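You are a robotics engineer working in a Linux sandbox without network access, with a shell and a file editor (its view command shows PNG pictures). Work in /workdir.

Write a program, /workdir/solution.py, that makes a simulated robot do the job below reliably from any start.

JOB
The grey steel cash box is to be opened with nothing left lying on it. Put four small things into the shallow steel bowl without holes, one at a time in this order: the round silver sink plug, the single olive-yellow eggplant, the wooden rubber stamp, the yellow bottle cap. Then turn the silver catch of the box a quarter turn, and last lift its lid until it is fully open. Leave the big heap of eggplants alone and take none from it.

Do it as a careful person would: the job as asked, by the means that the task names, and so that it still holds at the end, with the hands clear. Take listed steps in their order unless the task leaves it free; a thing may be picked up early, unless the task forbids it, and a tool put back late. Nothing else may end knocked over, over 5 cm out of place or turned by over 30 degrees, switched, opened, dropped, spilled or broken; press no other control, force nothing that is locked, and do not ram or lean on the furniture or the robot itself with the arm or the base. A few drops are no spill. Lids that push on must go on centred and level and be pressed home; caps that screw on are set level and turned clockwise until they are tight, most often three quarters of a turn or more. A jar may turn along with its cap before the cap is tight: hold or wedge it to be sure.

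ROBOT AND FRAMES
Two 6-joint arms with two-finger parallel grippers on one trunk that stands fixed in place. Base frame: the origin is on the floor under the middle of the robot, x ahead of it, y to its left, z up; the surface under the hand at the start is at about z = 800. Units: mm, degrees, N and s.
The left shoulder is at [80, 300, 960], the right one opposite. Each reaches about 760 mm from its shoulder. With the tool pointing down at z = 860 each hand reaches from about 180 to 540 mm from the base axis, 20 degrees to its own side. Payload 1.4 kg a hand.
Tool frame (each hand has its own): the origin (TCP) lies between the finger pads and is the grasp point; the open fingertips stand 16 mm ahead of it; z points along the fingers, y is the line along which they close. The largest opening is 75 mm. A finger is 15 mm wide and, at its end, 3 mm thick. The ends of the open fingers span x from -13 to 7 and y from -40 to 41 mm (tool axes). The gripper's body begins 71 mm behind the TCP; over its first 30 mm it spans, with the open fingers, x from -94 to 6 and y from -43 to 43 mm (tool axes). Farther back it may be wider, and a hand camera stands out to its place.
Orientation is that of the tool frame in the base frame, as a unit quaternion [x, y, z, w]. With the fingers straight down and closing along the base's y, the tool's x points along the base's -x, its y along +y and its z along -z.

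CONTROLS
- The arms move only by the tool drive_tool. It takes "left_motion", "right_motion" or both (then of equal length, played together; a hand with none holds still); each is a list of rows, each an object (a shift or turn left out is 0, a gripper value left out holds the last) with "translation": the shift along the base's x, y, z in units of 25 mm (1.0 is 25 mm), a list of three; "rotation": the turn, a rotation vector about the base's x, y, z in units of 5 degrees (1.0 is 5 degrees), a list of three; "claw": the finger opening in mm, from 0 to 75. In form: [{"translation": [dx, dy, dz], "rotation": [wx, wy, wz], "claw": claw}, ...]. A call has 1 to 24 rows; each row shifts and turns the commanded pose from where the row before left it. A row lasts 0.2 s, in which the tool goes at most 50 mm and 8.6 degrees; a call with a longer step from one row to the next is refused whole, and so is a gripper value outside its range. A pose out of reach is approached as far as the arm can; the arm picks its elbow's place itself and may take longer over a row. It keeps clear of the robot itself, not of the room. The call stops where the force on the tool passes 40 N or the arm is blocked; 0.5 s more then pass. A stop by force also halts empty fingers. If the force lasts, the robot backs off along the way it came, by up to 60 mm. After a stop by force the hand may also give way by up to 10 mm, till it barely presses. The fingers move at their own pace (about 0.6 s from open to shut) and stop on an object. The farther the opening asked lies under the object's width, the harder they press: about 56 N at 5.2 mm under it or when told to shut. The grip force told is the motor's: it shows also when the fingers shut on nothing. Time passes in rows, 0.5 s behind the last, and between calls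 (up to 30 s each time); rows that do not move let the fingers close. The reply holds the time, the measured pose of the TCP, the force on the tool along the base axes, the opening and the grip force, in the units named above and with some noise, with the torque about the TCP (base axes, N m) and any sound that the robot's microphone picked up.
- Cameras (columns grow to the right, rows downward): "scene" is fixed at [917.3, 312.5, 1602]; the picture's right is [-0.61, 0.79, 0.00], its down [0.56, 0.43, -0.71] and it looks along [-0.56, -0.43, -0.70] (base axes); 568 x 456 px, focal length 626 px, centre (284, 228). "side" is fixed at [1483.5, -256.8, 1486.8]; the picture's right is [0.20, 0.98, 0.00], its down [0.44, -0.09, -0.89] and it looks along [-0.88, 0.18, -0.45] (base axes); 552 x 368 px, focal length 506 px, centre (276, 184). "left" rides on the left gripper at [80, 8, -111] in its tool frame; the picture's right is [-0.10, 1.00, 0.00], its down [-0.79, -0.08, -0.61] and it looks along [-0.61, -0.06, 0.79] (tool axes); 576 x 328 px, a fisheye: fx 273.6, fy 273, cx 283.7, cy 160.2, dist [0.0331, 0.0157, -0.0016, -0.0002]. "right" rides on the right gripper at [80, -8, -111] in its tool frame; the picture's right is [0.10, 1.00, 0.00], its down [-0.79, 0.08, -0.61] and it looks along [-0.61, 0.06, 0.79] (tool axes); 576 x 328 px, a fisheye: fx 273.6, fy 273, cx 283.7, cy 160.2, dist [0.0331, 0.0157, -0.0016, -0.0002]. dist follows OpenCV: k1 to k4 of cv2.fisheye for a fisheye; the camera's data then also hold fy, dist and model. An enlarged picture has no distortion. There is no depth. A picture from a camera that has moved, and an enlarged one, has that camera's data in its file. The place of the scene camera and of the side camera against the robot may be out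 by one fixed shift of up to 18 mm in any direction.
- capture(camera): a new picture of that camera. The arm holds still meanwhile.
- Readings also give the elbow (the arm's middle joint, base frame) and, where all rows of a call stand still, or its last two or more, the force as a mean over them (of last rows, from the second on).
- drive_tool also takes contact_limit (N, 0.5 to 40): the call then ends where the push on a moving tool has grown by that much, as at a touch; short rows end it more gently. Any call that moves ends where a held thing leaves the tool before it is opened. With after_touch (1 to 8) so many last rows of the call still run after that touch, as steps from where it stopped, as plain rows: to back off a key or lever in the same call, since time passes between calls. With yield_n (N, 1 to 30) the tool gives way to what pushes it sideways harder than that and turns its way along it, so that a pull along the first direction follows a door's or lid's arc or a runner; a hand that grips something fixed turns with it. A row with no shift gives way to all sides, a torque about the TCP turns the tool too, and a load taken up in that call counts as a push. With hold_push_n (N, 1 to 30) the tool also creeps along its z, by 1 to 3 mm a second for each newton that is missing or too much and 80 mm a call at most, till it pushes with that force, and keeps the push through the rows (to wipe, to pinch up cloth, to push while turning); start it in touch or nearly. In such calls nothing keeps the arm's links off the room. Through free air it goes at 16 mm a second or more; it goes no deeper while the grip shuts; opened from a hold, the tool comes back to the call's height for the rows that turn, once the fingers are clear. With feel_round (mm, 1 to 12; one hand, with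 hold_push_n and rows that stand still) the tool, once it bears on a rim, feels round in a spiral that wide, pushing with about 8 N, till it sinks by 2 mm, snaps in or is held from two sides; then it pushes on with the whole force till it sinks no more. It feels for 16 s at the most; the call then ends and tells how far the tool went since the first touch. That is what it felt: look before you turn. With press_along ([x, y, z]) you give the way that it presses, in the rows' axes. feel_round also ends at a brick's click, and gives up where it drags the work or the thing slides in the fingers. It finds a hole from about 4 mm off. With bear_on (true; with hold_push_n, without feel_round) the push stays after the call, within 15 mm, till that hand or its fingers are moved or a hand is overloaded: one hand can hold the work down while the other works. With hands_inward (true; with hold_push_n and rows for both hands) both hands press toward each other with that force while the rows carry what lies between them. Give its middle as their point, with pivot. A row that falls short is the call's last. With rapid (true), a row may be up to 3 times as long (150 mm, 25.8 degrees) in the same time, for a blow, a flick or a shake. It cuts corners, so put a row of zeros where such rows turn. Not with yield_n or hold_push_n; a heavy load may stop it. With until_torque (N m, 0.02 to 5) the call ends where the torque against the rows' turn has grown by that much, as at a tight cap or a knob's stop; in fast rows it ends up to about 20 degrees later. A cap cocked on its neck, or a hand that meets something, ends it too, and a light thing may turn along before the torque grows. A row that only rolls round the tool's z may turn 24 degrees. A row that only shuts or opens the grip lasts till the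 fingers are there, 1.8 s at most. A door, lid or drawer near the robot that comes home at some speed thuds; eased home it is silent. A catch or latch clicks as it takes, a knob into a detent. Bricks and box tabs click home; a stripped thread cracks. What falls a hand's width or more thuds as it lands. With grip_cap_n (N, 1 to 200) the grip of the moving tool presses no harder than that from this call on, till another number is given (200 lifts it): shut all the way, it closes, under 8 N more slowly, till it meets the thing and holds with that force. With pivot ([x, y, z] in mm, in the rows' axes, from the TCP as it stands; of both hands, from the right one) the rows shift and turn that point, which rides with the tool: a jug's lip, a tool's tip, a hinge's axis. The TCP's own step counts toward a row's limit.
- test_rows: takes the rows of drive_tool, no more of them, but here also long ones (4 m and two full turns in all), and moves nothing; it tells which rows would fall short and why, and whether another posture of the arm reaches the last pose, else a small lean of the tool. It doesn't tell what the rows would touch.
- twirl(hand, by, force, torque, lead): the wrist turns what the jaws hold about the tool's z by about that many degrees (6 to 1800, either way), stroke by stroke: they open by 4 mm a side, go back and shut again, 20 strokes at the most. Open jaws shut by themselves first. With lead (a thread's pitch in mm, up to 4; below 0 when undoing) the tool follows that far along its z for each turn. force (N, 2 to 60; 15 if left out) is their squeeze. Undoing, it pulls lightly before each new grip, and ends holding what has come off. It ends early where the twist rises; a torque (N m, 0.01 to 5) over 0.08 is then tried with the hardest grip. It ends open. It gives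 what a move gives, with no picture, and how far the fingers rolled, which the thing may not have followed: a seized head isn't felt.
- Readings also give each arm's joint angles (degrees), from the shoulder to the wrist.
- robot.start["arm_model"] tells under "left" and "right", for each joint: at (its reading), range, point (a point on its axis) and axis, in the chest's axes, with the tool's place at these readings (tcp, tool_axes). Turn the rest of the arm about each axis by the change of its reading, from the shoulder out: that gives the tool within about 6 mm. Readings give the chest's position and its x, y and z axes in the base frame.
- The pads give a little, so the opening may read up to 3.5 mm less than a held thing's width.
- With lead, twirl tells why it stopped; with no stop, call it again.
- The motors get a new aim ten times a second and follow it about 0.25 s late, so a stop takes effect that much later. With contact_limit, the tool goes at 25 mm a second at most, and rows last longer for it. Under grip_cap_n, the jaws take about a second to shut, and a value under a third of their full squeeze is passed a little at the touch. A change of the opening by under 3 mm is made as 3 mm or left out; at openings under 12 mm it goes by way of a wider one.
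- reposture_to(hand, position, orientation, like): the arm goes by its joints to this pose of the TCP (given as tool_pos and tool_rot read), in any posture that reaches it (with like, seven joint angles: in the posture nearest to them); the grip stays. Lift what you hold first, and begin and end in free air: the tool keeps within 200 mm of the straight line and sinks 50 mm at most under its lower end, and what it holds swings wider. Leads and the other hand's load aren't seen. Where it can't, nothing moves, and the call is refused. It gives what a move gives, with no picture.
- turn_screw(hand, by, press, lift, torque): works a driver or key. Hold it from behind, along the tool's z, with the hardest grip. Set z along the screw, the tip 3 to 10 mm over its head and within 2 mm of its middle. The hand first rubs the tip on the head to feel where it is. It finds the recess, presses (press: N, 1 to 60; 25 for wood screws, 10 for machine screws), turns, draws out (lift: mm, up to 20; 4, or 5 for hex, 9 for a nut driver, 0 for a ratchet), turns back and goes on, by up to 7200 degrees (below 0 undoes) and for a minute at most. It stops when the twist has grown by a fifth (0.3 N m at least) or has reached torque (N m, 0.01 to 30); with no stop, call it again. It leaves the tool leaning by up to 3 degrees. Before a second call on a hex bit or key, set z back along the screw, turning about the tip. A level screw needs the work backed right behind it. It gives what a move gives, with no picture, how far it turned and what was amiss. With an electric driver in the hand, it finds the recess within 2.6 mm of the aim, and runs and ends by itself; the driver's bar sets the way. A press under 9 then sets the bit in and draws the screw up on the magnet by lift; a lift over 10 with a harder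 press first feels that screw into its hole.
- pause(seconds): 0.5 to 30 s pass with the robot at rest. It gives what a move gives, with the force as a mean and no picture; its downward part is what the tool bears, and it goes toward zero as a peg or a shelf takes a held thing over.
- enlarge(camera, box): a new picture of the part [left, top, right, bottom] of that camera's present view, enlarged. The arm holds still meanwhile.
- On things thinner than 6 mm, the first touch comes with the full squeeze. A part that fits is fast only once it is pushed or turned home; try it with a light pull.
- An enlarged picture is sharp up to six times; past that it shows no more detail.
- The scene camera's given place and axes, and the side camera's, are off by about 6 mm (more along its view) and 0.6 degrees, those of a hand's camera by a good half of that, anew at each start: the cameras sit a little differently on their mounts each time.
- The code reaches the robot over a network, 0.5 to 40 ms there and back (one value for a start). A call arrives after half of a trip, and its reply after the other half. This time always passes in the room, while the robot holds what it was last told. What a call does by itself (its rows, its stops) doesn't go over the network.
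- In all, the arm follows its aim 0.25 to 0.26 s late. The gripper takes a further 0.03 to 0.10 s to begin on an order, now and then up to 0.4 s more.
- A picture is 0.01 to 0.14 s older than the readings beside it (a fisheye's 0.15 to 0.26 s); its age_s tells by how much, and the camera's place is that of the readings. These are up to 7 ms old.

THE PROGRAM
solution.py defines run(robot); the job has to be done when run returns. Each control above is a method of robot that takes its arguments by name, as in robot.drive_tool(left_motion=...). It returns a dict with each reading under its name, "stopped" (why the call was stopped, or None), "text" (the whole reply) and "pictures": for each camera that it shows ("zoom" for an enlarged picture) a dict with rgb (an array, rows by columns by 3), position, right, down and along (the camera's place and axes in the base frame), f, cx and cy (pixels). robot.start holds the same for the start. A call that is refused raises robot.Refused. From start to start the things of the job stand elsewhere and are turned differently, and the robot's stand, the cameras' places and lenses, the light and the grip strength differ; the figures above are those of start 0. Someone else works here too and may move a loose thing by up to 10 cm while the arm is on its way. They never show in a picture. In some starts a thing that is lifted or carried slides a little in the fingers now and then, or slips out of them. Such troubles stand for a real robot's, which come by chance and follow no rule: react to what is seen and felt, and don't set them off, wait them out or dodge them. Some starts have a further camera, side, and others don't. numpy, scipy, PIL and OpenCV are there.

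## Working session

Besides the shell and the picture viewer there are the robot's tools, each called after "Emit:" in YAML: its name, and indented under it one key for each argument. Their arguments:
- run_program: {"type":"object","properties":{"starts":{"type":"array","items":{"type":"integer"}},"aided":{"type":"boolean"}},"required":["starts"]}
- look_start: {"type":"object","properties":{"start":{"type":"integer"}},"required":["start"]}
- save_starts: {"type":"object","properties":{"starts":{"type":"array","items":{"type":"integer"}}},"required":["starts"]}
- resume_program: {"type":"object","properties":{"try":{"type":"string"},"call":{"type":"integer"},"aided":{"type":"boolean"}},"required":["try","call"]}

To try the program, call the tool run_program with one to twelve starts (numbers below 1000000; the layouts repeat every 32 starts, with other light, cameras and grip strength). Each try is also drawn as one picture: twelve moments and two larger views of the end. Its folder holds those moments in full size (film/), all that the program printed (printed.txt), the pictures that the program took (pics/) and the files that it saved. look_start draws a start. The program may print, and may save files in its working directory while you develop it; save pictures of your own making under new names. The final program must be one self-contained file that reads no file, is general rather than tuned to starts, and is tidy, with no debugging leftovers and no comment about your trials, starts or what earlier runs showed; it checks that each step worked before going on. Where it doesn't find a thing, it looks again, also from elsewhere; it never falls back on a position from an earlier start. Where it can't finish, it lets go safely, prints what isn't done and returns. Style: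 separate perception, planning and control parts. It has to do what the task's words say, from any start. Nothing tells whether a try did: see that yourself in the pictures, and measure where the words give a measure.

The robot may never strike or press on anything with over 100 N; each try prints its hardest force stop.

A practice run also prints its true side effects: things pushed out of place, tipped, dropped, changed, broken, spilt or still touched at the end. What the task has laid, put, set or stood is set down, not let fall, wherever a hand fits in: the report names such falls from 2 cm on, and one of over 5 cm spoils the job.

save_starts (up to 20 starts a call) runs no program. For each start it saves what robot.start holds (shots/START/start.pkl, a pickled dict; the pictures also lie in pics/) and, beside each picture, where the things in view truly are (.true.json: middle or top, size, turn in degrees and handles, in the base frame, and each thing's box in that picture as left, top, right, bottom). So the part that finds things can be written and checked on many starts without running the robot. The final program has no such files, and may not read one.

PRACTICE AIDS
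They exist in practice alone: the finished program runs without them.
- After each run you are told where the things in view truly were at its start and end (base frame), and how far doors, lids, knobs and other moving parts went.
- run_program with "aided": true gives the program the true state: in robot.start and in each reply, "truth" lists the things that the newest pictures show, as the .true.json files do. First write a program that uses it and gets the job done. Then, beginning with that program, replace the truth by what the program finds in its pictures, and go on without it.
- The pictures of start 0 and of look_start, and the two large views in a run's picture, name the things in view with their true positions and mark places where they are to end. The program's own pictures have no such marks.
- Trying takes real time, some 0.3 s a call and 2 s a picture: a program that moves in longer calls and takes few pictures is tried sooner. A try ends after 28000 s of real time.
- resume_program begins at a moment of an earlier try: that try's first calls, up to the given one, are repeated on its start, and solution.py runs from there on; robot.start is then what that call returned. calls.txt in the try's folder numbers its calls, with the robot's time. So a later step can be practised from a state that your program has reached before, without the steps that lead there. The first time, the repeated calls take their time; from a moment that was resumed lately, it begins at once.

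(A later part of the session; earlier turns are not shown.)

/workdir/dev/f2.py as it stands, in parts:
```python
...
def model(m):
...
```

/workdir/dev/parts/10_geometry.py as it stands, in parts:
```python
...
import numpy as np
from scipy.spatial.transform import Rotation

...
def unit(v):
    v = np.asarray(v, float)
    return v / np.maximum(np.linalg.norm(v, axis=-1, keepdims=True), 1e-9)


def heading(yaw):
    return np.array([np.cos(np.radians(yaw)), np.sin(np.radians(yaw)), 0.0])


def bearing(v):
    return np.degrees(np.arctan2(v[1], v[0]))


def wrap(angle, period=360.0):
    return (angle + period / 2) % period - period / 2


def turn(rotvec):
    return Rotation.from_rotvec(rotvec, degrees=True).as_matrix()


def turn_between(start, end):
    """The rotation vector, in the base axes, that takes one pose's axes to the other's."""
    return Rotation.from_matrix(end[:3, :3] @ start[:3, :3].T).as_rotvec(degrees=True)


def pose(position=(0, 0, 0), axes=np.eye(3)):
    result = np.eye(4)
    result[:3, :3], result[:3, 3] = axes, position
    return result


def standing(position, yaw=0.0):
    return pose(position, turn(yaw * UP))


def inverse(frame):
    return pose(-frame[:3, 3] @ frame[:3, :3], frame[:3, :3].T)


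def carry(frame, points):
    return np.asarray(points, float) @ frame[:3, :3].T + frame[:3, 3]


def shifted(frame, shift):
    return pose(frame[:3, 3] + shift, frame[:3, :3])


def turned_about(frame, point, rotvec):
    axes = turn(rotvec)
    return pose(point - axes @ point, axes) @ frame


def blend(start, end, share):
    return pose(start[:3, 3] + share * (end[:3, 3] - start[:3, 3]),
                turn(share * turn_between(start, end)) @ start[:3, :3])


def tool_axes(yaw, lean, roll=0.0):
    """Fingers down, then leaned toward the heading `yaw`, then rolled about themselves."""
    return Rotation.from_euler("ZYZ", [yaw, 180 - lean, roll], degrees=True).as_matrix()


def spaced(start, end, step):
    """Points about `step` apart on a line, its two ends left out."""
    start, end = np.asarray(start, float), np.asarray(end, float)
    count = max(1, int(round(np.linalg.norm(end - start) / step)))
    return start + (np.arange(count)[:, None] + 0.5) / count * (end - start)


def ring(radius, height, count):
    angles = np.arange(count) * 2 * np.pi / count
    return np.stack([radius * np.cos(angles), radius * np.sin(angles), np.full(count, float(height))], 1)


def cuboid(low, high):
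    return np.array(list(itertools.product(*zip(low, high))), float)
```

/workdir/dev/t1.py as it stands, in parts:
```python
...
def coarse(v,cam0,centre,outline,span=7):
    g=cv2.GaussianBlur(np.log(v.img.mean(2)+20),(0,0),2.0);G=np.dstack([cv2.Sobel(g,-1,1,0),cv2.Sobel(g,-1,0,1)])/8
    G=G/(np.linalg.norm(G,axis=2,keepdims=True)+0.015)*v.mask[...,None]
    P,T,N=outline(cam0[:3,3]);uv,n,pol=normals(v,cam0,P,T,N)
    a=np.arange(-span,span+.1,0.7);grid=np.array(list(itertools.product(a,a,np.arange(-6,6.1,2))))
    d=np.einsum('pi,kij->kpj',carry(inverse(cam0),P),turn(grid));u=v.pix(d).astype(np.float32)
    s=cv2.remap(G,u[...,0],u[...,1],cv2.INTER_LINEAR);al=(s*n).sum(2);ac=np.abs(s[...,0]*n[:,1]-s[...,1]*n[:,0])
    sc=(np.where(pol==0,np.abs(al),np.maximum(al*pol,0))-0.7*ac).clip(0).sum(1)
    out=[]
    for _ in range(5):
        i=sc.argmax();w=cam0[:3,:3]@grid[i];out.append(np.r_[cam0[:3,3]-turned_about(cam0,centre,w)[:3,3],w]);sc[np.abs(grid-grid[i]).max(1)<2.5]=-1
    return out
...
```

```bash
cd /workdir; cat > dev/parts/20_models.py <<'E'


# ======================================================================================
# Models of the things, each in a frame at the middle of its foot.
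# ======================================================================================

TABLE_Z = 800.0

# The cash box: x points from the hinge to the front, where the tab and the catch are.
BOX_HALF = np.array([75.0, 100.0])
BOX_HEIGHT = 67.0
LID_THICKNESS = 4.0
TAB_END, TAB_HALF = 93.0, 25.0
HINGE = np.array([-77.0, 0.0, 63.0])
LID_OPEN = 100.0
CATCH_PIVOT = np.array([84.0, 63.0, 69.0])
WING_LOW, WING_HIGH = np.array([-15.0, -1.8, 3.0]), np.array([7.0, 1.8, 16.0])
TONGUE_LOW, TONGUE_HIGH = np.array([-29.0, -5.0, 0.0]), np.array([7.0, 5.0, 3.0])
CATCH_OPEN = 90.0

# The bowl: the height of its inner side over the distance from its middle.
BOWL_PROFILE = np.array([[0, 3], [50, 3], [60, 6], [70, 12], [80, 21], [90, 33], [96.5, 43]], float)
BOWL_RADIUS, BOWL_HEIGHT = BOWL_PROFILE[-1]


def revolved(*profile):
    return np.vstack([ring(radius, height, 20) for radius, height in profile])


def ball(radius, height):
    angles = np.radians(np.arange(-75, 76, 25))
    return revolved(*zip(radius * np.cos(angles), height + radius * np.sin(angles)))


@dataclass
class Shape:
    """A small thing: convex parts for its outline, and where and how hard it is held."""
    parts: list
    hold_height: float
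    hold_width: float
    hold_depth: float
    force: float

    def __post_init__(self):
        self.points = np.vstack(self.parts)
        self.hulls = [ConvexHull(part).equations for part in self.parts]
        self.hulls = [np.unique(planes.round(2), axis=0) for planes in self.hulls]

    def distance(self, points):
        return np.min([(points @ planes[:, :3].T + planes[:, 3]).max(1) for planes in self.hulls], 0)


SHAPES = {
    "plug": Shape([revolved((34, 0), (34, 3), (27, 6.5), (7, 10)), revolved((5.5, 10), (5.5, 18)),
                   revolved((8, 17), (9.5, 19), (9.5, 24), (6, 27))], 22.0, 19.0, 7.0, 20.0),
    "eggplant": Shape([ball(16, 17), revolved((2, 33), (2, 56))], 17.0, 31.0, 4.0, 6.0),
    "stamp": Shape([cuboid((-31, -16, 0), (31, 16, 20)), revolved((9, 20), (7, 34)),
                    revolved((7, 34), (14, 55)), ball(15.5, 62.5)], 62.0, 31.0, 1.0, 18.0),
    "cap": Shape([revolved((16, 0), (16, 12), (15, 13))], 7.5, 32.0, 11.0, 7.0),
}
ORDER = list(SHAPES)


@dataclass
class Scene:
    """What is known of the room, in the base frame."""
    box: np.ndarray = None
    bowl: np.ndarray = None
    things: dict = field(default_factory=dict)
    catch_angle: float = 0.0
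    lid_angle: float = 0.0

    def lid(self, angle=None):
        """The box's frame, swung with the lid about the hinge."""
        angle = self.lid_angle if angle is None else angle
        return self.box @ turned_about(np.eye(4), HINGE, [0, -angle, 0])

    def catch(self, angle=None):
        return self.box @ standing(CATCH_PIVOT, self.catch_angle if angle is None else angle)

    def from_bowl(self, points):
        return np.linalg.norm(np.asarray(points)[..., :2] - self.bowl[:2], axis=-1)

    def bowl_floor(self, points):
        return TABLE_Z + np.interp(self.from_bowl(points), *BOWL_PROFILE.T)


# The hand, in the tool frame. A finger's y is counted outward from its pad.
FINGER_PARTS = [
    np.array([(7, 0, 15.5), (7, 3, 15.5), (-13, 0, 14), (-13, 3, 14),
              (7, 0, -12), (7, 7.3, -12), (-30, 0, -12), (-30, 3, -12)], float),
    np.array([(7, 0, -12), (7, 7.3, -12), (-30, 0, -12), (-30, 3, -12),
              (7, 0, -71), (7, 26, -55), (7, 26, -71), (-68, 0, -71), (-68, 12, -71)], float),
]
CAMERA_PLACE = np.array([80.0, -8.0, -111.0])
WIDEST = 75.0


def finger_parts(opening):
    return [(part + [0, opening / 2, 0]) * [1, side, 1] for side in (-1, 1) for part in FINGER_PARTS]


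def hand_points(opening):
    """Points all over the fingers, the gripper's body and its camera."""
    points = []
    for part in finger_parts(opening):
        points += [part] + [spaced(a, b, 14) for a, b in itertools.combinations(part, 2)]
    points.append(np.array(list(itertools.product(np.linspace(-94, 6, 6), np.linspace(-43, 43, 5), (-71, -101)))))
    points += [ring(32, z, 8) + [-44, 0, 0] for z in (-125, -150, -175)]
    points += [CAMERA_PLACE + cuboid((-14, -14, -18), (20, 14, 8)), spaced(CAMERA_PLACE, (-15, 0, -150), 20)]
    return np.unique((np.vstack(points) / 1.5).round() * 1.5, axis=0)


# ======================================================================================
# Kinematics: the arm as it reads, and the correction to where its hand truly is.
# ======================================================================================

class Chain:
    """Forward and inverse kinematics of one arm."""

    def __init__(self, model, chest):
        self.joints = [i for i, (low, high) in enumerate(model["range"]) if high > low]
        self.home = np.array(model["at"])[self.joints]
        self.range = np.array(model["range"])[self.joints]
        self.points = np.array(model["point"])[self.joints] + chest
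        self.axes = unit(np.array(model["axis"])[self.joints])
        axes = Rotation.from_matrix(np.array(model["tool_axes"]).T).as_matrix()
        self.tool = pose(np.array(model["tcp"]) + chest, axes)

    def links(self, q):
        """The tool's pose, and a point on each joint's axis and its direction."""
        frame, points, axes = np.eye(4), [], []
        for point, axis, swing in zip(self.points, self.axes, turn(self.axes * (q - self.home)[:, None])):
            points.append(carry(frame, point))
            axes.append(frame[:3, :3] @ axis)
            frame = frame @ pose(point - swing @ point, swing)
        return frame @ self.tool, np.array(points), np.array(axes)

    def forward(self, q):
        return self.links(q)[0]

    def jacobian(self, q):
        """The tool's pose, and its shift (mm) and turn (degrees) for one degree of each joint."""
        tool, points, axes = self.links(q)
        return tool, np.vstack([np.radians(np.cross(axes, tool[:3, 3] - points)).T, axes.T])

    def solve(self, goal, seed):
        """Joint angles for a pose, whatever the joints' ranges; None if it is out of reach."""
        q, weight = np.array(seed, float), np.array([1, 1, 1, 3, 3, 3.0])
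        for _ in range(25):
            tool, jacobian = self.jacobian(q)
            error = np.r_[goal[:3, 3] - tool[:3, 3], turn_between(tool, goal)] * weight
            if np.abs(error).max() < 0.05:
                return q
            jacobian = jacobian * weight[:, None]
            step = np.linalg.solve(jacobian.T @ jacobian + 0.01 * np.eye(6), jacobian.T @ error)
            q += step * min(1.0, 25 / np.abs(step).max())
        return None

    def margin(self, q):
        return min((q - self.range[:, 0]).min(), (self.range[:, 1] - q).min())


class Calibration:
    """Where the hand truly is for given joint readings.

    A Kalman filter learns an offset for each joint, a shift of the arm's foot and one of
    the tool from every sight of the box; what the last sight leaves over is kept as well.
    """

    PRIOR = np.array([1.5, 1.0, 1.0, 3.5, 3.5, 4.0, 18, 18, 5, 2, 2, 2])
    PLAY = np.array([0.8, 0.8, 0.8, 0.3, 0.3, 0.3])

    def __init__(self, chain):
        self.chain = chain
        self.state = np.zeros(12)
        self.covariance = np.diag(self.PRIOR ** 2)
        self.rest = np.zeros(6)

    def hand(self, q):
        tool = shifted(self.chain.forward(q + self.state[:6]) @ pose(self.state[9:]), self.state[6:9])
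        return shifted(turned_about(tool, tool[:3, 3], self.rest[3:]), self.rest[:3])

    def solve(self, goal, seed):
        goal = shifted(turned_about(goal, goal[:3, 3], -self.rest[3:]), -self.rest[:3] - self.state[6:9])
        q = self.chain.solve(goal @ pose(-self.state[9:]), seed + self.state[:6])
        return None if q is None else q - self.state[:6]

    def slopes(self, q):
        tool, jacobian = self.chain.jacobian(q + self.state[:6])
        return np.hstack([jacobian, np.eye(6)[:, :3], np.vstack([tool[:3, :3], np.zeros((3, 3))])])

    def doubt(self, q):
        """The covariance of the hand's pose (shift, then turn about the TCP)."""
        slopes = self.slopes(q)
        return slopes @ self.covariance @ slopes.T + np.diag(self.PLAY ** 2)

    def learn(self, q, seen, information):
        """Takes in a sight of the hand's pose, given with the inverse of its covariance."""
        self.rest = np.zeros(6)
        hand, slopes = self.hand(q), self.slopes(q)
        error = np.r_[seen[:3, 3] - hand[:3, 3], turn_between(hand, seen)]
        weight = np.linalg.solve(np.eye(6) + information @ self.doubt(q), information)
        gain = self.covariance @ slopes.T @ weight
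        self.state += gain @ error
        self.covariance -= gain @ slopes @ self.covariance
        self.rest = self.PLAY ** 2 * (weight @ error)
E
sed -i 's/^from scipy.spatial.transform import Rotation/from scipy.spatial import ConvexHull\nfrom scipy.spatial.transform import Rotation/' dev/parts/10_geometry.py
cat > dev/parts/50_control.py <<'E'


# ======================================================================================
# Control: one arm, driven through joint angles to poses of its true hand.
# ======================================================================================

class Trouble(Exception):
    """A step did not go as planned."""


class Arm:
    ROWS_A_CALL = 24
    FRICTION = np.array([0.22, 0.55, 0.5, 0.42, 0.28, 0.3])

    def __init__(self, robot, side):
        self.robot, self.side = robot, side
        self.chain = Chain(robot.start["arm_model"][side], np.array(robot.start["chest position"]))
        self.calibration = Calibration(self.chain)
        self.read(robot.start)
        self.aim = self.q.copy()
        self.drag = np.zeros(6)
        self.sag = np.zeros(6)
        self.claw = WIDEST

    def read(self, reply):
        self.reply = reply
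        self.q = np.array(reply[self.side + "_joint angles"])[self.chain.joints]
        self.width = reply[self.side + "_width"]

    @property
    def hand(self):
        return self.calibration.hand(self.q)

    def drive(self, rows, **options):
        self.read(self.robot.drive_tool(**{self.side + "_motion": rows}, **options))

    def rows_between(self, path, speed):
        """Rows that take the commanded pose along a path of joint angles, easing in and out."""
        poses = [self.chain.forward(q) for q in path]
        lengths = [max(np.linalg.norm(b[:3, 3] - a[:3, 3]), 5 * np.linalg.norm(turn_between(a, b)), 1e-3)
                   for a, b in zip(poses, poses[1:])]
        along = np.r_[0, np.cumsum(lengths)]
        count = int(along[-1] / speed) + (3 if along[-1] > speed else 1)
        pace = np.minimum(np.minimum(np.arange(1, count + 1), np.arange(count, 0, -1)), 3)
        marks = np.r_[0, np.cumsum(pace)] / pace.sum() * along[-1]
        stops = np.array([np.interp(marks, along, joint) for joint in np.array(path).T]).T
        poses = [self.chain.forward(q) for q in stops]
        return stops[1:], [{"translation": ((b[:3, 3] - a[:3, 3]) / 25).tolist(),
                            "rotation": (turn_between(a, b) / 5).tolist()} for a, b in zip(poses, poses[1:])]

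    def follow(self, path, speed=25.0, touching=False, **options):
        """Moves through joint angles, leading each joint by its friction. False if it was stopped."""
        aims, drag, last = [self.aim], self.drag, self.q
        for goal in path:
            for q in np.linspace(last, goal, int(np.abs(goal - last).max() / 3) + 2)[1:]:
                drag = np.clip(drag + (q - last) / 0.08, -1, 1)
                aims.append(np.clip(q + self.sag + self.FRICTION * drag, *(self.chain.range + [0.2, -0.2]).T))
                last = q
        stops, rows = self.rows_between(aims, speed)
        for first in range(0, len(rows), self.ROWS_A_CALL):
            part = rows[first:first + self.ROWS_A_CALL]
            self.drive(part, **options)
            self.aim = stops[first + len(part) - 1]
            if self.reply["stopped"] or "out of reach" in self.reply["text"]:
                self.aim, self.drag = self.q + self.sag, np.zeros(6)
                return False
        self.drag = drag
        if not touching:
            self.sag = self.aim - self.q - self.FRICTION * drag
        return True

    def line(self, goal):
        """Joint angles on the straight way to a pose."""
        start, path = self.hand, [self.q]
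        count = int(max(np.linalg.norm(goal[:3, 3] - start[:3, 3]) / 12, np.linalg.norm(turn_between(start, goal)) / 5)) + 1
        for share in np.arange(1, count + 1) / count:
            path.append(self.calibration.solve(blend(start, goal, share), path[-1]))
            if path[-1] is None or self.chain.margin(path[-1]) < -1:
                raise Trouble("a pose is out of reach")
        return path[1:]

    def slide(self, goal, speed=12.0, **options):
        return self.follow(self.line(goal), speed, **options)

    def miss(self, goal):
        return np.linalg.norm(goal[:3, 3] - self.hand[:3, 3])

    def settle(self, goal, tolerance=1.0, tries=4):
        """Goes straight to a pose in free air and works off what the soft joints leave."""
        for _ in range(tries):
            if not self.slide(goal):
                return False
            if self.miss(goal) < tolerance:
                break
        return True

    def open(self, width):
        self.claw = min(width, WIDEST)
        self.drive([{"claw": self.claw}])

    def grip(self, force):
        self.claw = 0.0
        self.drive([{"claw": 0.0}] + [{}] * 2, grip_cap_n=force)
E
```

```text
(no output)
```

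```bash
cd /workdir; cat > dev/parts/30_vision.py <<'E'


# ======================================================================================
# Perception, part 1: pictures, and fitting outlines to their edges.
# ======================================================================================

class View:
    """A picture, its camera's pose (x right, y down, z along) and a mask of what may be used."""

    def __init__(self, picture):
        self.rgb = picture["rgb"]
        self.smooth = cv2.GaussianBlur(self.rgb.astype(np.float32), (0, 0), 0.7)
        axes = np.array([picture["right"], picture["down"], picture["along"]]).T
        self.camera = pose(picture["position"], Rotation.from_matrix(axes).as_matrix())
        self.focal = np.array([picture["f"], picture.get("fy", picture["f"])])
        self.centre = np.array([picture["cx"], picture["cy"]])
        self.dist = picture.get("dist")
        self.size = np.array(self.rgb.shape[1::-1])
        self.free = np.ones(self.rgb.shape[:2], bool)

    @property
    def eye(self):
        return self.camera[:3, 3]

    def pixels(self, local):
        if self.dist is None:
            return self.centre + self.focal * local[..., :2] / np.maximum(local[..., 2:], 1.0)
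        radius = np.linalg.norm(local[..., :2], axis=-1, keepdims=True) + 1e-9
        angle = np.arctan2(radius, local[..., 2:])
        return self.centre + self.focal * local[..., :2] / radius * angle * self.bulge(np.minimum(angle, 1.6))

    def bulge(self, angle):
        return np.polyval(np.r_[self.dist[::-1], 1], angle ** 2)

    def project(self, points, camera=None):
        return self.pixels(carry(inverse(self.camera if camera is None else camera), points))

    def rays(self, pixels):
        plane = (np.asarray(pixels, float) - self.centre) / self.focal
        depth = np.ones_like(plane[..., :1])
        if self.dist is not None:
            radius = angle = np.linalg.norm(plane, axis=-1, keepdims=True) + 1e-9
            for _ in range(8):
                angle = radius / self.bulge(angle)
            plane, depth = plane / radius * np.sin(angle), np.cos(angle)
        return unit(np.concatenate([plane, depth], -1) @ self.camera[:3, :3].T)

    def at_height(self, pixels, z):
        rays = self.rays(pixels)
        return self.eye + rays * (z - self.eye[2]) / np.minimum(rays[..., 2:], -1e-3)

    def scale(self, point):
        """Pixels for each mm at a point."""
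        return self.focal[0] / np.linalg.norm(point - self.eye)

    def shows(self, pixels):
        inside = ((pixels > 3) & (pixels < self.size - 4)).all(-1)
        index = np.clip(pixels, 0, self.size - 1).astype(int)
        return inside & self.free[index[..., 1], index[..., 0]]

    def silhouette(self, parts, grow=0):
        mask = np.zeros(self.free.shape, np.uint8)
        for part in parts:
            if self.dist is not None and len(part) < 12:
                part = ((part[:, None] + part[None]) / 2).reshape(-1, 3)
            hull = cv2.convexHull((np.clip(self.project(part), -4000, 4000) * 16).astype(np.int32))
            cv2.fillConvexPoly(mask, hull, 1, shift=4)
        if grow:
            mask = cv2.dilate(mask, cv2.getStructuringElement(cv2.MORPH_ELLIPSE, (2 * grow + 1,) * 2))
        return mask > 0


def sample(image, pixels):
    """The image at an array (rows by columns by 2) of pixel positions."""
    pixels = pixels.astype(np.float32)
    return cv2.remap(image, pixels[..., 0], pixels[..., 1], cv2.INTER_LINEAR, borderMode=cv2.BORDER_REPLICATE)


@dataclass
class Outline:
    """Points on edges, with each edge's direction and the way to its brighter side (or zeros)."""
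    points: np.ndarray
    along: np.ndarray
    bright: np.ndarray

    @staticmethod
    def of_lines(lines, step):
        rows = [(point, unit(np.subtract(b, a)), bright) for a, b, bright in lines for point in spaced(a, b, step)]
        return Outline(*(np.array(column, float) for column in zip(*rows)))

    def moved(self, frame):
        return Outline(carry(frame, self.points), self.along @ frame[:3, :3].T, self.bright @ frame[:3, :3].T)

    def seen(self, view, camera=None):
        """Pixel positions, edge normals in the picture and the sign of the step along these."""
        pixels = view.project(self.points, camera)
        along = unit(view.project(self.points + self.along, camera) - pixels)
        normals = np.stack([along[:, 1], -along[:, 0]], 1)
        signs = np.sign(((view.project(self.points + self.bright, camera) - pixels) * normals).sum(1))
        return pixels, normals, signs


def find_edges(view, pixels, normals, signs, reach):
    """The best edge within `reach` of each pixel along its normal, and a trust from 0 to 1."""
    steps = np.arange(-reach - 1, reach + 1.01, 0.5)
    lines = pixels[:, None] + steps[None, :, None] * normals[:, None]
    sideways = (normals[:, ::-1] * [-1.5, 1.5])[:, None]
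    profile = sum(sample(view.smooth, lines + k * sideways) for k in (-1, 0, 1)) / 3
    change, steps = profile[:, 2:] - profile[:, :-2], steps[1:-1]
    slope = np.where(change.mean(-1) * signs[:, None] < 0, 0, np.sqrt((change ** 2).mean(-1)))
    peaks = (slope[:, 1:-1] >= slope[:, :-2]) & (slope[:, 1:-1] > slope[:, 2:])
    merit = np.where(peaks, np.sqrt(slope[:, 1:-1]) * np.exp(-0.5 * (steps[1:-1] / reach) ** 2), 0)
    best, rows = merit.argmax(1) + 1, np.arange(len(pixels))
    before, top, after = (slope[rows, best + k] for k in (-1, 0, 1))
    offset = steps[best] + 0.5 * np.clip(0.5 * (before - after) / np.minimum(before - 2 * top + after, -1e-6), -0.5, 0.5)
    return pixels + offset[:, None] * normals, np.where(merit.max(1) > 0, np.clip((top - 1) / 4, 0, 1), 0)


@dataclass
class Fit:
    """Fitted parameters, how many outline points met an edge, of how many, and what they tell."""
    values: np.ndarray
    hits: float = 0.0
    count: int = 0
    information: np.ndarray = None

    @property
    def share(self):
        return self.hits / max(self.count, 1)


def fit_outline(view, outline_from, camera_at, start, doubt, reaches=(10, 5, 3, 2), slack=0.7):
    """Fits parameters, with a prior about zero, till an outline lies on the picture's edges.

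    `camera_at(values)` is the camera's pose in the outline's frame, `outline_from(eye)` the
    outline as seen from there.
    """
    values, prior = np.array(start, float), np.linalg.inv(doubt)
    for reach in reaches:
        camera = camera_at(values)
        outline = outline_from(camera[:3, 3])
        pixels, normals, signs = outline.seen(view, camera)
        used = view.shows(pixels)
        if used.sum() < 8:
            return Fit(values)
        points, normals = outline.points[used], normals[used]
        edges, trust = find_edges(view, pixels[used], normals, signs[used], reach)

        def gaps(trial):
            return ((view.project(points, camera_at(trial)) - edges) * normals).sum(1)

        gap = gaps(values)
        slopes = np.stack([(gaps(values + step) - gap) / 0.01 for step in 0.01 * np.eye(len(values))], 1)
        for narrowing in range(1, 5):
            weight = trust / (1 + (gap / max(slack, reach / 2 / narrowing)) ** 2) ** 2
            information = slopes.T @ (slopes * weight[:, None])
            step = -np.linalg.solve(information + prior, slopes.T @ (weight * gap) + prior @ values)
            values, gap = values + step, gap + slopes @ step
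    return Fit(values, (trust * np.exp(-0.5 * (gap / slack) ** 2)).sum(), len(gap), information)


def edge_field(view, blur):
    """The direction toward the brighter side, at full length on any clear edge."""
    light = cv2.GaussianBlur(np.log(view.smooth.mean(2) + 20), (0, 0), blur)
    slope = np.dstack([cv2.Sobel(light, -1, 1, 0), cv2.Sobel(light, -1, 0, 1)]) * blur / 8
    slope = slope / (np.linalg.norm(slope, axis=2, keepdims=True) + 0.03) * view.free[..., None]
    slope[[0, -1]] = slope[:, [0, -1]] = 0
    return slope.astype(np.float32)


def edge_support(field_, pixels, normals, signs):
    """For each row of pixel positions, how well the picture's edges bear it out."""
    slope = sample(field_, pixels)
    across = (slope * normals).sum(-1)
    along = np.abs(slope[..., 0] * normals[..., 1] - slope[..., 1] * normals[..., 0])
    return np.maximum(np.where(signs == 0, np.abs(across), across * signs) - 0.7 * along, 0).sum(-1)


def best_apart(scores, places, apart, count):
    """Indices of the highest scores whose places differ by more than `apart`."""
    scores, chosen = np.array(scores, float), []
    while len(chosen) < count and np.isfinite(scores.max()):
        chosen.append(scores.argmax())
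        scores[(np.abs(places - places[chosen[-1]]) <= apart).all(1)] = -np.inf
    return chosen


def finger_outline():
    lines = []
    for side in (-1, 1):
        mirror = np.array([1, side, 1])
        for a, b, bright in (((7, 40.6, 12), (7, 44.3, -9), (0, 1, 0)), ((7, 46.5, -16), (7, 58.1, -44), (0, 1, 0)),
                             ((-16, 38.4, 7.8), (-39.3, 38.4, -28.1), (0, -1, 0))):
            lines.append((a * mirror, b * mirror, bright * mirror))
        lines += [((7, 38.5, 14.7) * mirror, (7, 39.1, 14.7) * mirror, UP)] * 3
    return Outline.of_lines(lines, 4)


def box_outline(eye, step=6.0):
    """The edges of the shut box that show from `eye`, in the box's frame."""
    corners = np.array([(1, -1, 0), (1, 1, 0), (-1, 1, 0), (-1, -1, 0)]) * np.r_[BOX_HALF, 0]
    top, front, lines = BOX_HEIGHT * UP, BOX_HALF[0], []
    outward = [heading(90 * side) for side in range(4)]
    facing = [unit(eye - (corners[i] + corners[(i + 1) % 4] + top) / 2) @ outward[i] for i in range(4)]
    for i in range(4):
        a, b = corners[i], corners[(i + 1) % 4]
        pieces = [(a, b)] if i else [(a, (front, -TAB_HALF - 2, 0)), ((front, TAB_HALF + 2, 0), b)]
        if not 0 < facing[i] < 0.1:
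            lines += [(p + top, q + top, -np.sign(facing[i]) * outward[i]) for p, q in pieces]
        if facing[i] > 0:
            lines.append((a, b, -UP))
        if (facing[i] > 0) != (facing[i - 1] > 0):
            lines.append((a, a + top, outward[i - 1] if facing[i] > 0 else outward[i]))
    tab = [(front, -TAB_HALF, 0), (TAB_END, -TAB_HALF, 0), (TAB_END, TAB_HALF, 0), (front, TAB_HALF, 0)] + top
    lines += [(a, b, np.zeros(3)) for a, b in zip(tab, tab[1:])]
    return Outline.of_lines(lines, step)


def nudged(frame, values):
    """A pose shifted by the first three values and turned about itself by the last three."""
    return pose(frame[:3, 3] + values[:3], turn(values[3:]) @ frame[:3, :3])


def find_mount(view, given):
    """The hand camera's pose in the tool frame, from the wide open fingers in its picture."""
    outline, doubt = finger_outline(), np.diag(np.array([3, 3, 3, 0.3, 0.3, 0.3]) ** 2)
    fits = [fit_outline(view, lambda eye: outline, lambda values: nudged(given, values),
                        np.r_[given[:3, :3] @ [x, y, 0], 0, 0, 0], doubt)
            for x in (0, -5, 5) for y in (0, -5, 5)]
    best = max(fits, key=lambda fit: fit.hits)
    return nudged(given, best.values), best.share


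def sight_box(view, hand, mount, box, doubt):
    """Fits the true pose of the hand to its camera's picture of the shut box."""
    def camera_at(values):
        return inverse(box) @ nudged(hand, values) @ mount

    camera, starts = hand @ mount, [np.zeros(6)]
    outline = box_outline(carry(inverse(box), camera[:3, 3])).moved(box)
    _, normals, signs = outline.seen(view, camera)
    span = np.clip(2.5 * np.sqrt(np.diag(doubt)[3:].max()) + 0.6 * np.sqrt(np.diag(doubt)[:3].max()), 2, 14)
    pans = np.arange(-span, span + 0.1, 0.7)
    swings = np.array(list(itertools.product(pans, pans, np.linspace(-0.6, 0.6, 7) * span)))
    pixels = view.pixels(np.einsum("pi,kij->kpj", carry(inverse(camera), outline.points), turn(swings)))
    support = edge_support(edge_field(view, 2.0), pixels, normals, signs)
    for i in best_apart(support, swings, 2.4, 5):
        rotvec = camera[:3, :3] @ swings[i]
        starts.append(np.r_[turned_about(hand, camera[:3, 3], rotvec)[:3, 3] - hand[:3, 3], rotvec])
    fits = [fit_outline(view, box_outline, camera_at, start, 4 * doubt) for start in starts]
    return max(fits, key=lambda fit: fit.hits - 0.3 * fit.values @ np.linalg.solve(doubt, fit.values))
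E
cat > dev/parts/40_planning.py <<'E'


# ======================================================================================
# Planning: poses and ways that the arm reaches with room to spare.
# ======================================================================================

def cuboid_distance(points, low, high):
    beyond = np.maximum(low - points, points - high)
    return np.linalg.norm(np.maximum(beyond, 0), axis=1) + np.minimum(beyond.max(1), 0)


def bowl_distance(scene, points):
    section = np.stack([scene.from_bowl(points), points[:, 2] - TABLE_Z], 1)
    starts, runs = BOWL_PROFILE[:-1], np.diff(BOWL_PROFILE, axis=0)
    offsets = section[:, None] - starts
    shares = np.clip((offsets * runs).sum(-1) / (runs ** 2).sum(-1), 0, 1)
    distance = np.linalg.norm(offsets - shares[..., None] * runs, axis=-1).min(1)
    under = (section[:, 0] < BOWL_RADIUS) & (points[:, 2] < scene.bowl_floor(points))
    return np.where(under, -distance, distance)


def distances(scene, points, skip=()):
    """How far each point is from everything in the scene but the parts named in `skip`."""
    found = [np.full(len(points), 1000.0)]
    if "table" not in skip:
        found.append(points[:, 2] - TABLE_Z)
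    if "box" not in skip:
        found.append(cuboid_distance(carry(inverse(scene.box), points), np.r_[-BOX_HALF, 0], np.r_[BOX_HALF, HINGE[2]]))
    if "lid" not in skip:
        local = carry(inverse(scene.lid()), points)
        found.append(cuboid_distance(local, np.r_[-BOX_HALF, HINGE[2]], np.r_[BOX_HALF, BOX_HEIGHT]))
        found.append(cuboid_distance(local, np.array([0, -TAB_HALF, HINGE[2]]), np.array([TAB_END, TAB_HALF, BOX_HEIGHT])))
    if "catch" not in skip:
        local = carry(inverse(scene.catch()), points)
        found.append(cuboid_distance(local, WING_LOW - 18 * UP, WING_HIGH))
        found.append(cuboid_distance(local, TONGUE_LOW, TONGUE_HIGH))
    if "bowl" not in skip:
        found.append(bowl_distance(scene, points))
    found = np.min(found, 0)
    for name, frame in scene.things.items():
        near = np.linalg.norm(points - frame[:3, 3], axis=1) < 120
        if name not in skip and near.any():
            found[near] = np.minimum(found[near], SHAPES[name].distance(carry(inverse(frame), points[near])))
    return found


SUPPORTS = ("table", "box", "lid", "bowl")


@dataclass
class Load:
    """A thing in the hand, and its pose in the tool frame."""
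    name: str
    frame: np.ndarray

    @property
    def points(self):
        return carry(self.frame, SHAPES[self.name].points)


@dataclass
class Grasp:
    hand: np.ndarray
    hover: np.ndarray
    opening: float
    q: np.ndarray
    cost: float


class Planner:
    LEANS = np.arange(10, 66, 5)
    WRIST_RADIUS = 45.0

    def __init__(self, arm, scene):
        self.chain, self.calibration, self.scene = arm.chain, arm.calibration, scene
        self.hands = {}

    def azimuth(self, point):
        return bearing(point - self.chain.points[0])

    def joints(self, hand, margin=4.0, seed=None):
        """Joint angles for a pose of the hand, none nearer to its end than `margin`; else None."""
        if seed is None:
            seed = self.chain.home + [self.azimuth(hand[:3, 3]) * self.chain.axes[0, 2], 10, -15, -10, 0, 0]
            roll = turn_between(self.chain.forward(seed), hand) @ hand[:3, 2]
            seed[5] += roll * np.sign(self.chain.axes[5] @ self.chain.tool[:3, 2])
        q = self.calibration.solve(hand, seed)
        if q is None:
            return None
        q[5] = wrap(q[5])
        return q if self.chain.margin(q) >= margin else None

    def hand_points(self, opening):
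        opening = round(opening / 2) * 2
        if opening not in self.hands:
            self.hands[opening] = hand_points(opening)
        return self.hands[opening]

    def room(self, hand, opening, skip=()):
        return distances(self.scene, carry(hand, self.hand_points(opening)), skip).min()

    def arm_room(self, q, opening, load=None, skip=()):
        """The least distance of the hand, its load, the wrist and the forearm from the scene."""
        hand, joints = self.calibration.hand(q), self.chain.links(q)[1]
        points = carry(hand, self.hand_points(opening))
        if load:
            points = np.vstack([points, carry(hand, load.points[::3])])
        links = np.vstack([joints[3:5], spaced(joints[2], joints[3], 50)])
        return min(distances(self.scene, points, skip).min(), distances(self.scene, links).min() - self.WRIST_RADIUS)

    def raised(self, q, height):
        """Joint angles with the hand that much higher, leaned outward as far as that needs."""
        hand = shifted(self.calibration.hand(q), height * UP)
        outward = np.cross(heading(self.azimuth(hand[:3, 3])), UP)
        for lean in range(0, 41, 5):
            higher = self.joints(turned_about(hand, hand[:3, 3], lean * outward), seed=q)
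            if higher is not None:
                return higher
        return None

    def route(self, start, goal, opening, load=None):
        """The lowest way between two postures that keeps clear; it rises at either end if need be."""
        def room(path):
            steps = [q for a, b in zip(path, path[1:]) for q in np.linspace(a, b, int(np.abs(b - a).max() / 2.5) + 2)]
            rooms = np.array([self.arm_room(q, opening, load) for q in steps])
            places = np.array([self.chain.forward(q)[:3, 3] for q in steps])
            wanted = np.minimum(rooms[0] - 3 + 0.3 * np.linalg.norm(places - places[0], axis=1),
                                rooms[-1] - 3 + 0.3 * np.linalg.norm(places - places[-1], axis=1))
            return (rooms - np.minimum(wanted, 16)).min()

        heights = [self.calibration.hand(q)[2, 3] for q in (start, goal)]
        best = (-np.inf, None)
        for level in [min(heights)] + list(max(heights) + np.array([0, 20, 45, 80, 130, 200])):
            vias = [self.raised(q, level - z) for q, z in zip((start, goal), heights) if level > z + 3]
            if all(via is not None for via in vias):
                path = [start] + vias + [goal]
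                best = max(best, (room(path), path), key=lambda entry: entry[0])
                if best[0] >= 0:
                    break
        if best[0] < -10:
            raise Trouble("there is no clear way for the arm")
        return best[1][1:]

    def grasps(self, name):
        """Ways to take a thing where it is, the best first."""
        shape, frame = SHAPES[name], self.scene.things[name]
        spot = carry(frame, shape.hold_height * UP)
        opening, found = min(shape.hold_width + 26, WIDEST), []
        for swerve, lean in itertools.product((0, -15, 15, -30, 30, -50, 50, -75, 75), self.LEANS):
            axes = tool_axes(self.azimuth(spot) + swerve, lean)
            hand = pose(spot - axes @ [-1.5, 0, shape.hold_depth], axes)
            hand = shifted(hand, max(0, 2.0 - self.room(hand, opening, skip=(*self.scene.things, "catch"))) * UP)
            hover = shifted(hand, 48 * unit(UP * 0.7 - axes[:, 2]))
            q = self.joints(hand, 8)
            if q is None or self.joints(hover, seed=q) is None or self.joints(shifted(hand, 30 * UP), seed=q) is None:
                continue
            room = min(self.room(blend(hand, hover, share), opening, skip=(name, *SUPPORTS)) for share in (0, 0.5, 1))
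            cost = lean + 0.3 * abs(swerve) + 4 * max(0, 12 - room) + 0.5 * max(0, 20 - self.chain.margin(q))
            if room > 1:
                found.append(Grasp(hand, hover, opening, q, cost))
        return sorted(found, key=lambda grasp: grasp.cost)

    SPOTS = {"plug": (-8, 28), "eggplant": (42, 8), "stamp": (12, -32), "cap": (-38, -18)}

    def placing(self, load, hand):
        """The pose of the hand that sets its load in the bowl as it hangs at `hand`; or None."""
        shape, azimuth = SHAPES[load.name], self.azimuth(self.scene.bowl)
        wish = self.scene.bowl + turn(azimuth * UP) @ np.r_[self.SPOTS[load.name], 0]
        opening, options = shape.hold_width + 18, []
        steps = np.arange(-54, 55, 6)
        spots = self.scene.bowl + np.array([(x, y, 0) for x in steps for y in steps if np.hypot(x, y) < 56])
        for swerve in (0, -20, 20, -40, 40, -65, 65):
            axes = turn((azimuth + swerve - bearing(np.cross(hand[:3, 1], UP))) * UP) @ hand[:3, :3]
            middle = axes @ carry(load.frame, shape.hold_height * UP)
            for spot in spots:
                goal = pose(spot - middle, axes)
                points = carry(goal, load.points[::2])
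                rise = (self.scene.bowl_floor(points) - points[:, 2]).max()
                points = points + rise * UP
                crowding = max(0, 9 - distances(self.scene, points, skip=(load.name, *SUPPORTS)).min())
                perched = points[:, 2].min() - TABLE_Z - BOWL_PROFILE[0, 1]
                cost = 0.3 * np.linalg.norm(spot - wish) + 0.1 * abs(swerve) + 3 * crowding + 2.5 * perched
                options.append((cost, shifted(goal, rise * UP)))
        best = (np.inf, None)
        for cost, goal in sorted(options, key=lambda option: option[0])[:150]:
            if cost >= best[0]:
                break
            q = self.joints(goal, 6)
            if q is None or self.joints(shifted(goal, 45 * UP), seed=q) is None:
                continue
            fingers = self.room(goal, opening, skip=(load.name, "table", "bowl"))
            body = distances(self.scene, carry(goal, [p for p in self.hand_points(opening) if p[2] < -25]), (load.name,)).min()
            if min(fingers, body) > 0:
                cost += 3 * max(0, 10 - min(fingers, body))
                best = min(best, (cost, goal), key=lambda option: option[0])
        return best[1]
E
cat > dev/aided.py <<'E'


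import pickle
class Spy:
    def __init__(s,robot): s.r=robot;s.start=robot.start;s.Refused=robot.Refused;s.log=[];s.T={t['name']:t for t in robot.start.get('truth',[])}
    def __getattr__(s,n):
        def call(**kw):
            r=getattr(s.r,n)(**kw)
            for t in r.get('truth',[]): s.T[t['name']]=t
            s.log.append((n,kw,{k:v for k,v in r.items() if k!='pictures'}));return r
        return call
LOG=[]
def note(*a): LOG.append(' '.join(str(np.round(x,1)) if isinstance(x,(np.ndarray,float)) else str(x) for x in a))
NAMES={'plug':'plug','eggplant':'eggplant','stamp':'rubber stamp','cap':'lid'}
def run(robot):
    robot=Spy(robot)
    try: job(robot)
    finally:
        open('log.txt','w').write('\n'.join(LOG));pickle.dump(robot.log,open('calls.pkl','wb'))
def job(robot):
    np.set_printoptions(suppress=True,linewidth=200)
    arm,left=Arm(robot,'right'),Arm(robot,'left');scene=Scene();plan=Planner(arm,scene);st=robot.start
    def update():
        robot.enlarge(camera='scene',box=[0,0,568,456]) if 0 else robot.capture(camera='scene')
        T=robot.T;t=T['cash box'];old=dict(scene.things,box=scene.box,bowl=None if scene.bowl is None else pose(scene.bowl))
        scene.box=standing([*t['centre'][:2],800],t['yaw'])@pose([-6,0,0]);scene.bowl=np.array([*T['scale bowl']['centre'][:2],800.])
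        for n,m in NAMES.items():
            t=T[m];scene.things[n]=standing([*t['centre'][:2],t['centre'][2]-t['size'][2]/2+(1 if n=='eggplant' else 0)],t['yaw'])
        if scene.things['eggplant'][2,3]>850: scene.things['eggplant']=shifted(scene.things['eggplant'],[0,0,0])
        new=dict(scene.things,box=scene.box,bowl=pose(scene.bowl));ch=[]
        for n in new:
            if old.get(n) is not None and np.linalg.norm(old[n][:3,3]-new[n][:3,3])>2: note('   moved',n,old[n][:3,3],new[n][:3,3],T[NAMES[n]]['tilt'] if n in NAMES else '','t',arm.reply['t']);ch.append(n)
        return ch
    update()
    v=View(st['pictures']['right']);tool0=pose(st['right_tool_pos'],Rotation.from_quat(st['right_tool_rot']).as_matrix())
    mount,sh=find_mount(v,inverse(tool0)@v.camera);note('mount',mount[:3,3],sh)
    left.slide(shifted(left.hand,[-40,0,90]),25);q=left.q.copy();q[0]-=50;left.follow([q],35)
    def go(hand,load=None):
        q=plan.joints(hand,2)
        if q is None: raise Trouble('no joints')
        return arm.follow(plan.route(arm.q,q,arm.width,load),30)
    def look():
        arm.drive([{}]);v=View(robot.capture(camera='right')['pictures']['right']);hand=arm.hand;v.camera=hand@mount
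        v.free=~v.silhouette([carry(hand,p) for p in finger_parts(arm.width)]+[carry(hand,np.vstack([spaced((7,-60,-57),(7,60,-57),10),spaced((7,-55,-100),(7,55,-100),10)]))],4)
        f=sight_box(v,hand,mount,scene.box,arm.calibration.doubt(arm.q))
        note('look',f.values,round(f.hits),f.count)
        if f.hits>30: arm.calibration.learn(arm.q,nudged(hand,f.values),f.information)
    def F(): return (arm.reply['right_contact_force'],arm.reply['right_moment'],arm.width,arm.reply['right_grip_force'],arm.reply['stopped'],arm.reply['t'])
    b=scene.box[:3,3];az=plan.azimuth(b)
    for cam in ('scene','side'):
        u=View(st['pictures'][cam]).project(scene.bowl+[0,0,22]);h=75 if cam=='scene' else 50
        robot.enlarge(camera=cam,box=[int(u[0]-h),int(u[1]-h),int(u[0]+h),int(u[1]+h)])
    go(pose(b-heading(az)*135+[0,0,140],tool_axes(az,18)));look()
    go(pose(b-heading(az+15)*125+[0,0,125],tool_axes(az+22,25)));look();note('cal',arm.calibration.state)
    for name in ORDER:
      for attempt in range(3):
        update();shape=SHAPES[name]
        for g in plan.grasps(name):
            load=Load(name,inverse(g.hand)@scene.things[name])
            if plan.placing(load,g.hand) is not None: break
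        else: raise Trouble('no grasp')
        note('==',name,g.hand[:3,3],'lean',np.degrees(np.arccos(-g.hand[2,2])),g.q,g.cost)
        arm.open(75);go(g.hover);look()
        if name in update(): continue
        arm.open(g.opening);arm.settle(blend(g.hand,g.hover,0.3),1.5,2);arm.settle(g.hand,1.0,3);note('at',arm.hand[:3,3]-g.hand[:3,3],F())
        robot.capture(camera='right')
        arm.grip(shape.force);note('grip',F());update()
        load=Load(name,inverse(arm.hand)@scene.things[name]);held=arm.hand;del scene.things[name]
        arm.slide(shifted(held,28*UP));note('lift',F());robot.capture(camera='right');note(robot.T[NAMES[name]])
        goal=plan.placing(load,held);note('goal',goal[:3,3],carry(goal@load.frame,[0,0,0])-scene.bowl)
        go(shifted(goal,45*UP),load);note('over',F());robot.capture(camera='right');ch=update();del scene.things[name]
        if arm.width<8: note('LOST');arm.open(75);continue
        if 'bowl' in ch: goal=plan.placing(load,held);go(shifted(goal,45*UP),load)
        arm.settle(shifted(goal,10*UP),1.5,2);arm.slide(shifted(goal,-1*UP),5,touching=True);note('down',arm.hand[:3,3]-goal[:3,3],F());robot.capture(camera='right');note(robot.T[NAMES[name]],'expected',carry(arm.hand@load.frame,[0,0,shape.points[:,2].max()/2]))
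        arm.open(shape.hold_width+20);arm.slide(shifted(arm.hand,45*unit(UP*1.5-goal[:3,2])));update();note(robot.T[NAMES[name]])
        break
    # catch
    def wing_pose(angle,flip,lean,up=0):
        c=scene.catch(angle);z=tool_axes(plan.azimuth(c[:3,3]),lean)[:,2];x=unit(np.cross(c[:3,1],z))*flip
        axes=np.stack([x,np.cross(z,x),z],1);hand=pose(carry(c,[-4,0,10])-axes@[-3,0,10],axes)
        low=carry(hand,hand_points(6))[:,2].min();return shifted(hand,(c[2,3]+5.5-low+up)*UP)
    for stroke in range(3):
        update();a0=robot.T['cash box catch']['now'];scene.catch_angle=a0;note('catch',a0)
        if a0>87:break
        opts=[]
        for flip in(1,-1):
            for lean in(0,4,8,12,16,20,25):
                if plan.joints(wing_pose(a0,flip,lean,25),3) is None:continue
                A=[]
                for a in np.arange(a0,101,5):
                    if plan.joints(wing_pose(a,flip,lean),5) is None or plan.joints(wing_pose(a,flip,lean,15),2) is None:break
                    A.append(a)
                if A:opts.append((A[-1]-lean,A,flip,lean))
        _,A,flip,lean=max(opts,key=lambda o:o[0]);note('stroke',A[-1],flip,lean)
        arm.open(75);go(wing_pose(a0,flip,lean,25));look();arm.open(24);arm.settle(wing_pose(a0,flip,lean,10),1.5,2);arm.settle(wing_pose(a0,flip,lean));robot.capture(camera='right');arm.grip(30);note('grip',F())
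        for a in A[1:]:
            arm.slide(wing_pose(a,flip,lean),25,touching=True);robot.capture(camera='scene') if a%15==0 or a>80 else 0
            note(a,robot.T['cash box catch']['now'],robot.T['cash box']['yaw'],turn_between(wing_pose(a,flip,lean),arm.hand),arm.hand[:3,3]-wing_pose(a,flip,lean)[:3,3],F())
        arm.open(26);arm.slide(shifted(arm.hand,14*UP));arm.follow([plan.raised(arm.q,25)])
    update();scene.catch_angle=robot.T['cash box catch']['now']
    # lid
    def fork(angle,radius,dip,side,gap=0):
        axes=tool_axes(bearing(-scene.box[:3,0]),90-dip,90*side);tip=carry(scene.lid(angle),HINGE+[radius,0,-gap])
        return pose(tip-axes@[-3,-np.sign(axes[2,1])*37.5,15.5],axes)
    for side in(1,-1):
        for dip in (10,20,30):
            note(side,dip,[(None if (q:=plan.joints(fork(a,r,dip,side,g),0)) is None else (round(arm.chain.margin(q)),round(plan.arm_room(q,75,skip=('lid',))))) for a,r,g in((0,200,10),(0,158,8),(30,155,0),(60,150,0),(100,150,0))])
    side=-1;dip=20
    go(fork(0,205,dip,side,12));look();arm.settle(fork(0,185,dip,side,12),1.5,2);arm.settle(fork(0,158,dip,side,12));robot.capture(camera='right')
    for a in (0,4,8,14,20,30,40,50,60,70,80,88,94,100,103):
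        g=fork(a,np.interp(a,[0,8,30],[158,158,146]),np.interp(a,[0,60,100],[20,20,15]),side);arm.slide(g,12,touching=True);robot.capture(camera='scene')
        note(a,robot.T['cash box lid']['now'],robot.T['cash box']['centre'],arm.hand[:3,3]-g[:3,3],F(),[l for l in arm.reply['text'].split('\n') if 'sound' in l or 'heard' in l])
    robot.capture(camera='right');arm.slide(shifted(arm.hand,-60*arm.hand[:3,2]));update();note(robot.T['cash box lid']['now'])
E
cat dev/parts/[1-5]*.py dev/aided.py > solution.py; python3 -c "import solution"
```

```text
(no output)
```

Emit:
run_program:
  starts: [0]
  aided: true

```text
start 0: the program crashed; ended at 243 s after 233 calls; force stops 0; side effects: cash box was pushed out of place; picture: runs/005_start0/film.png
truly, at the start (base frame, mm): plug middle [447.0, 32.0, 880.0], turned -90.0 degrees; scale bowl middle [503.0, -208.0, 822.0], turned -152.0 degrees; eggplant middle [437.0, 146.0, 894.0], turned -121.0 degrees; rubber stamp middle [505.0, 102.0, 906.0], turned -120.0 degrees; lid middle [392.0, 96.0, 873.0], turned -90.0 degrees; cash box catch middle [457.0, -18.0, 873.0], turned to 0.0 degrees (shut 0.0, open 90.0); cash box lid middle [439.0, 78.0, 865.0], turned to -0.0 degrees (shut 0.0, open 100.0); cash box middle [437.0, 74.0, 834.0], turned -120.0 degrees; weathered board middle [798.0, -427.0, 808.0], turned -95.0 degrees; dotted cloth middle [581.0, -702.0, 837.0], its own corners [[446.0, -572.0, 801.0], [461.0, -817.0, 801.0], [708.0, -837.0, 801.0], [708.0, -560.0, 801.0]], 55% lying open
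truly, at the end (base frame, mm): plug middle [502.0, -191.0, 817.0], turned -104.0 degrees; scale bowl middle [516.0, -205.0, 822.0], turned -152.0 degrees; eggplant middle [556.0, -182.0, 831.0], turned 175.0 degrees; rubber stamp middle [533.0, -232.0, 843.0], turned -151.0 degrees; lid middle [476.0, -234.0, 810.0], turned -129.0 degrees; cash box catch middle [448.0, -12.0, 873.0], turned to 90.0 degrees (shut 0.0, open 90.0); cash box lid middle [362.0, -62.0, 865.0], turned to -0.0 degrees (shut 0.0, open 100.0); cash box middle [366.0, -62.0, 834.0], turned -5.0 degrees
truly, parts that move: cash box catch turns from 0 (shut) to 90 (open) degrees: 0 at the start, 0 to 90 on the way, 90 at the end; cash box lid turns from 0 (shut) to 100 (open) degrees: -0 at the start, -0 to -0 on the way, -0 at the end
Traceback (most recent call last):
  File "solution.py", line 866, in run
    try: job(robot)
         ~~~^^^^^^^
  File "solution.py", line 958, in job
    go(fork(0,205,dip,side,12));look();arm.settle(fork(0,185,dip,side,12),1.5,2);arm.settle(fork(0,158,dip,side,12));robot.capture(camera='right')
    ~~^^^^^^^^^^^^^^^^^^^^^^^^^
  File "solution.py", line 889, in go
    if q is None: raise Trouble('no joints')
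                  ^^^^^^^^^^^^^^^^^^^^^^^^^^
<run_path>.Trouble: no joints
```

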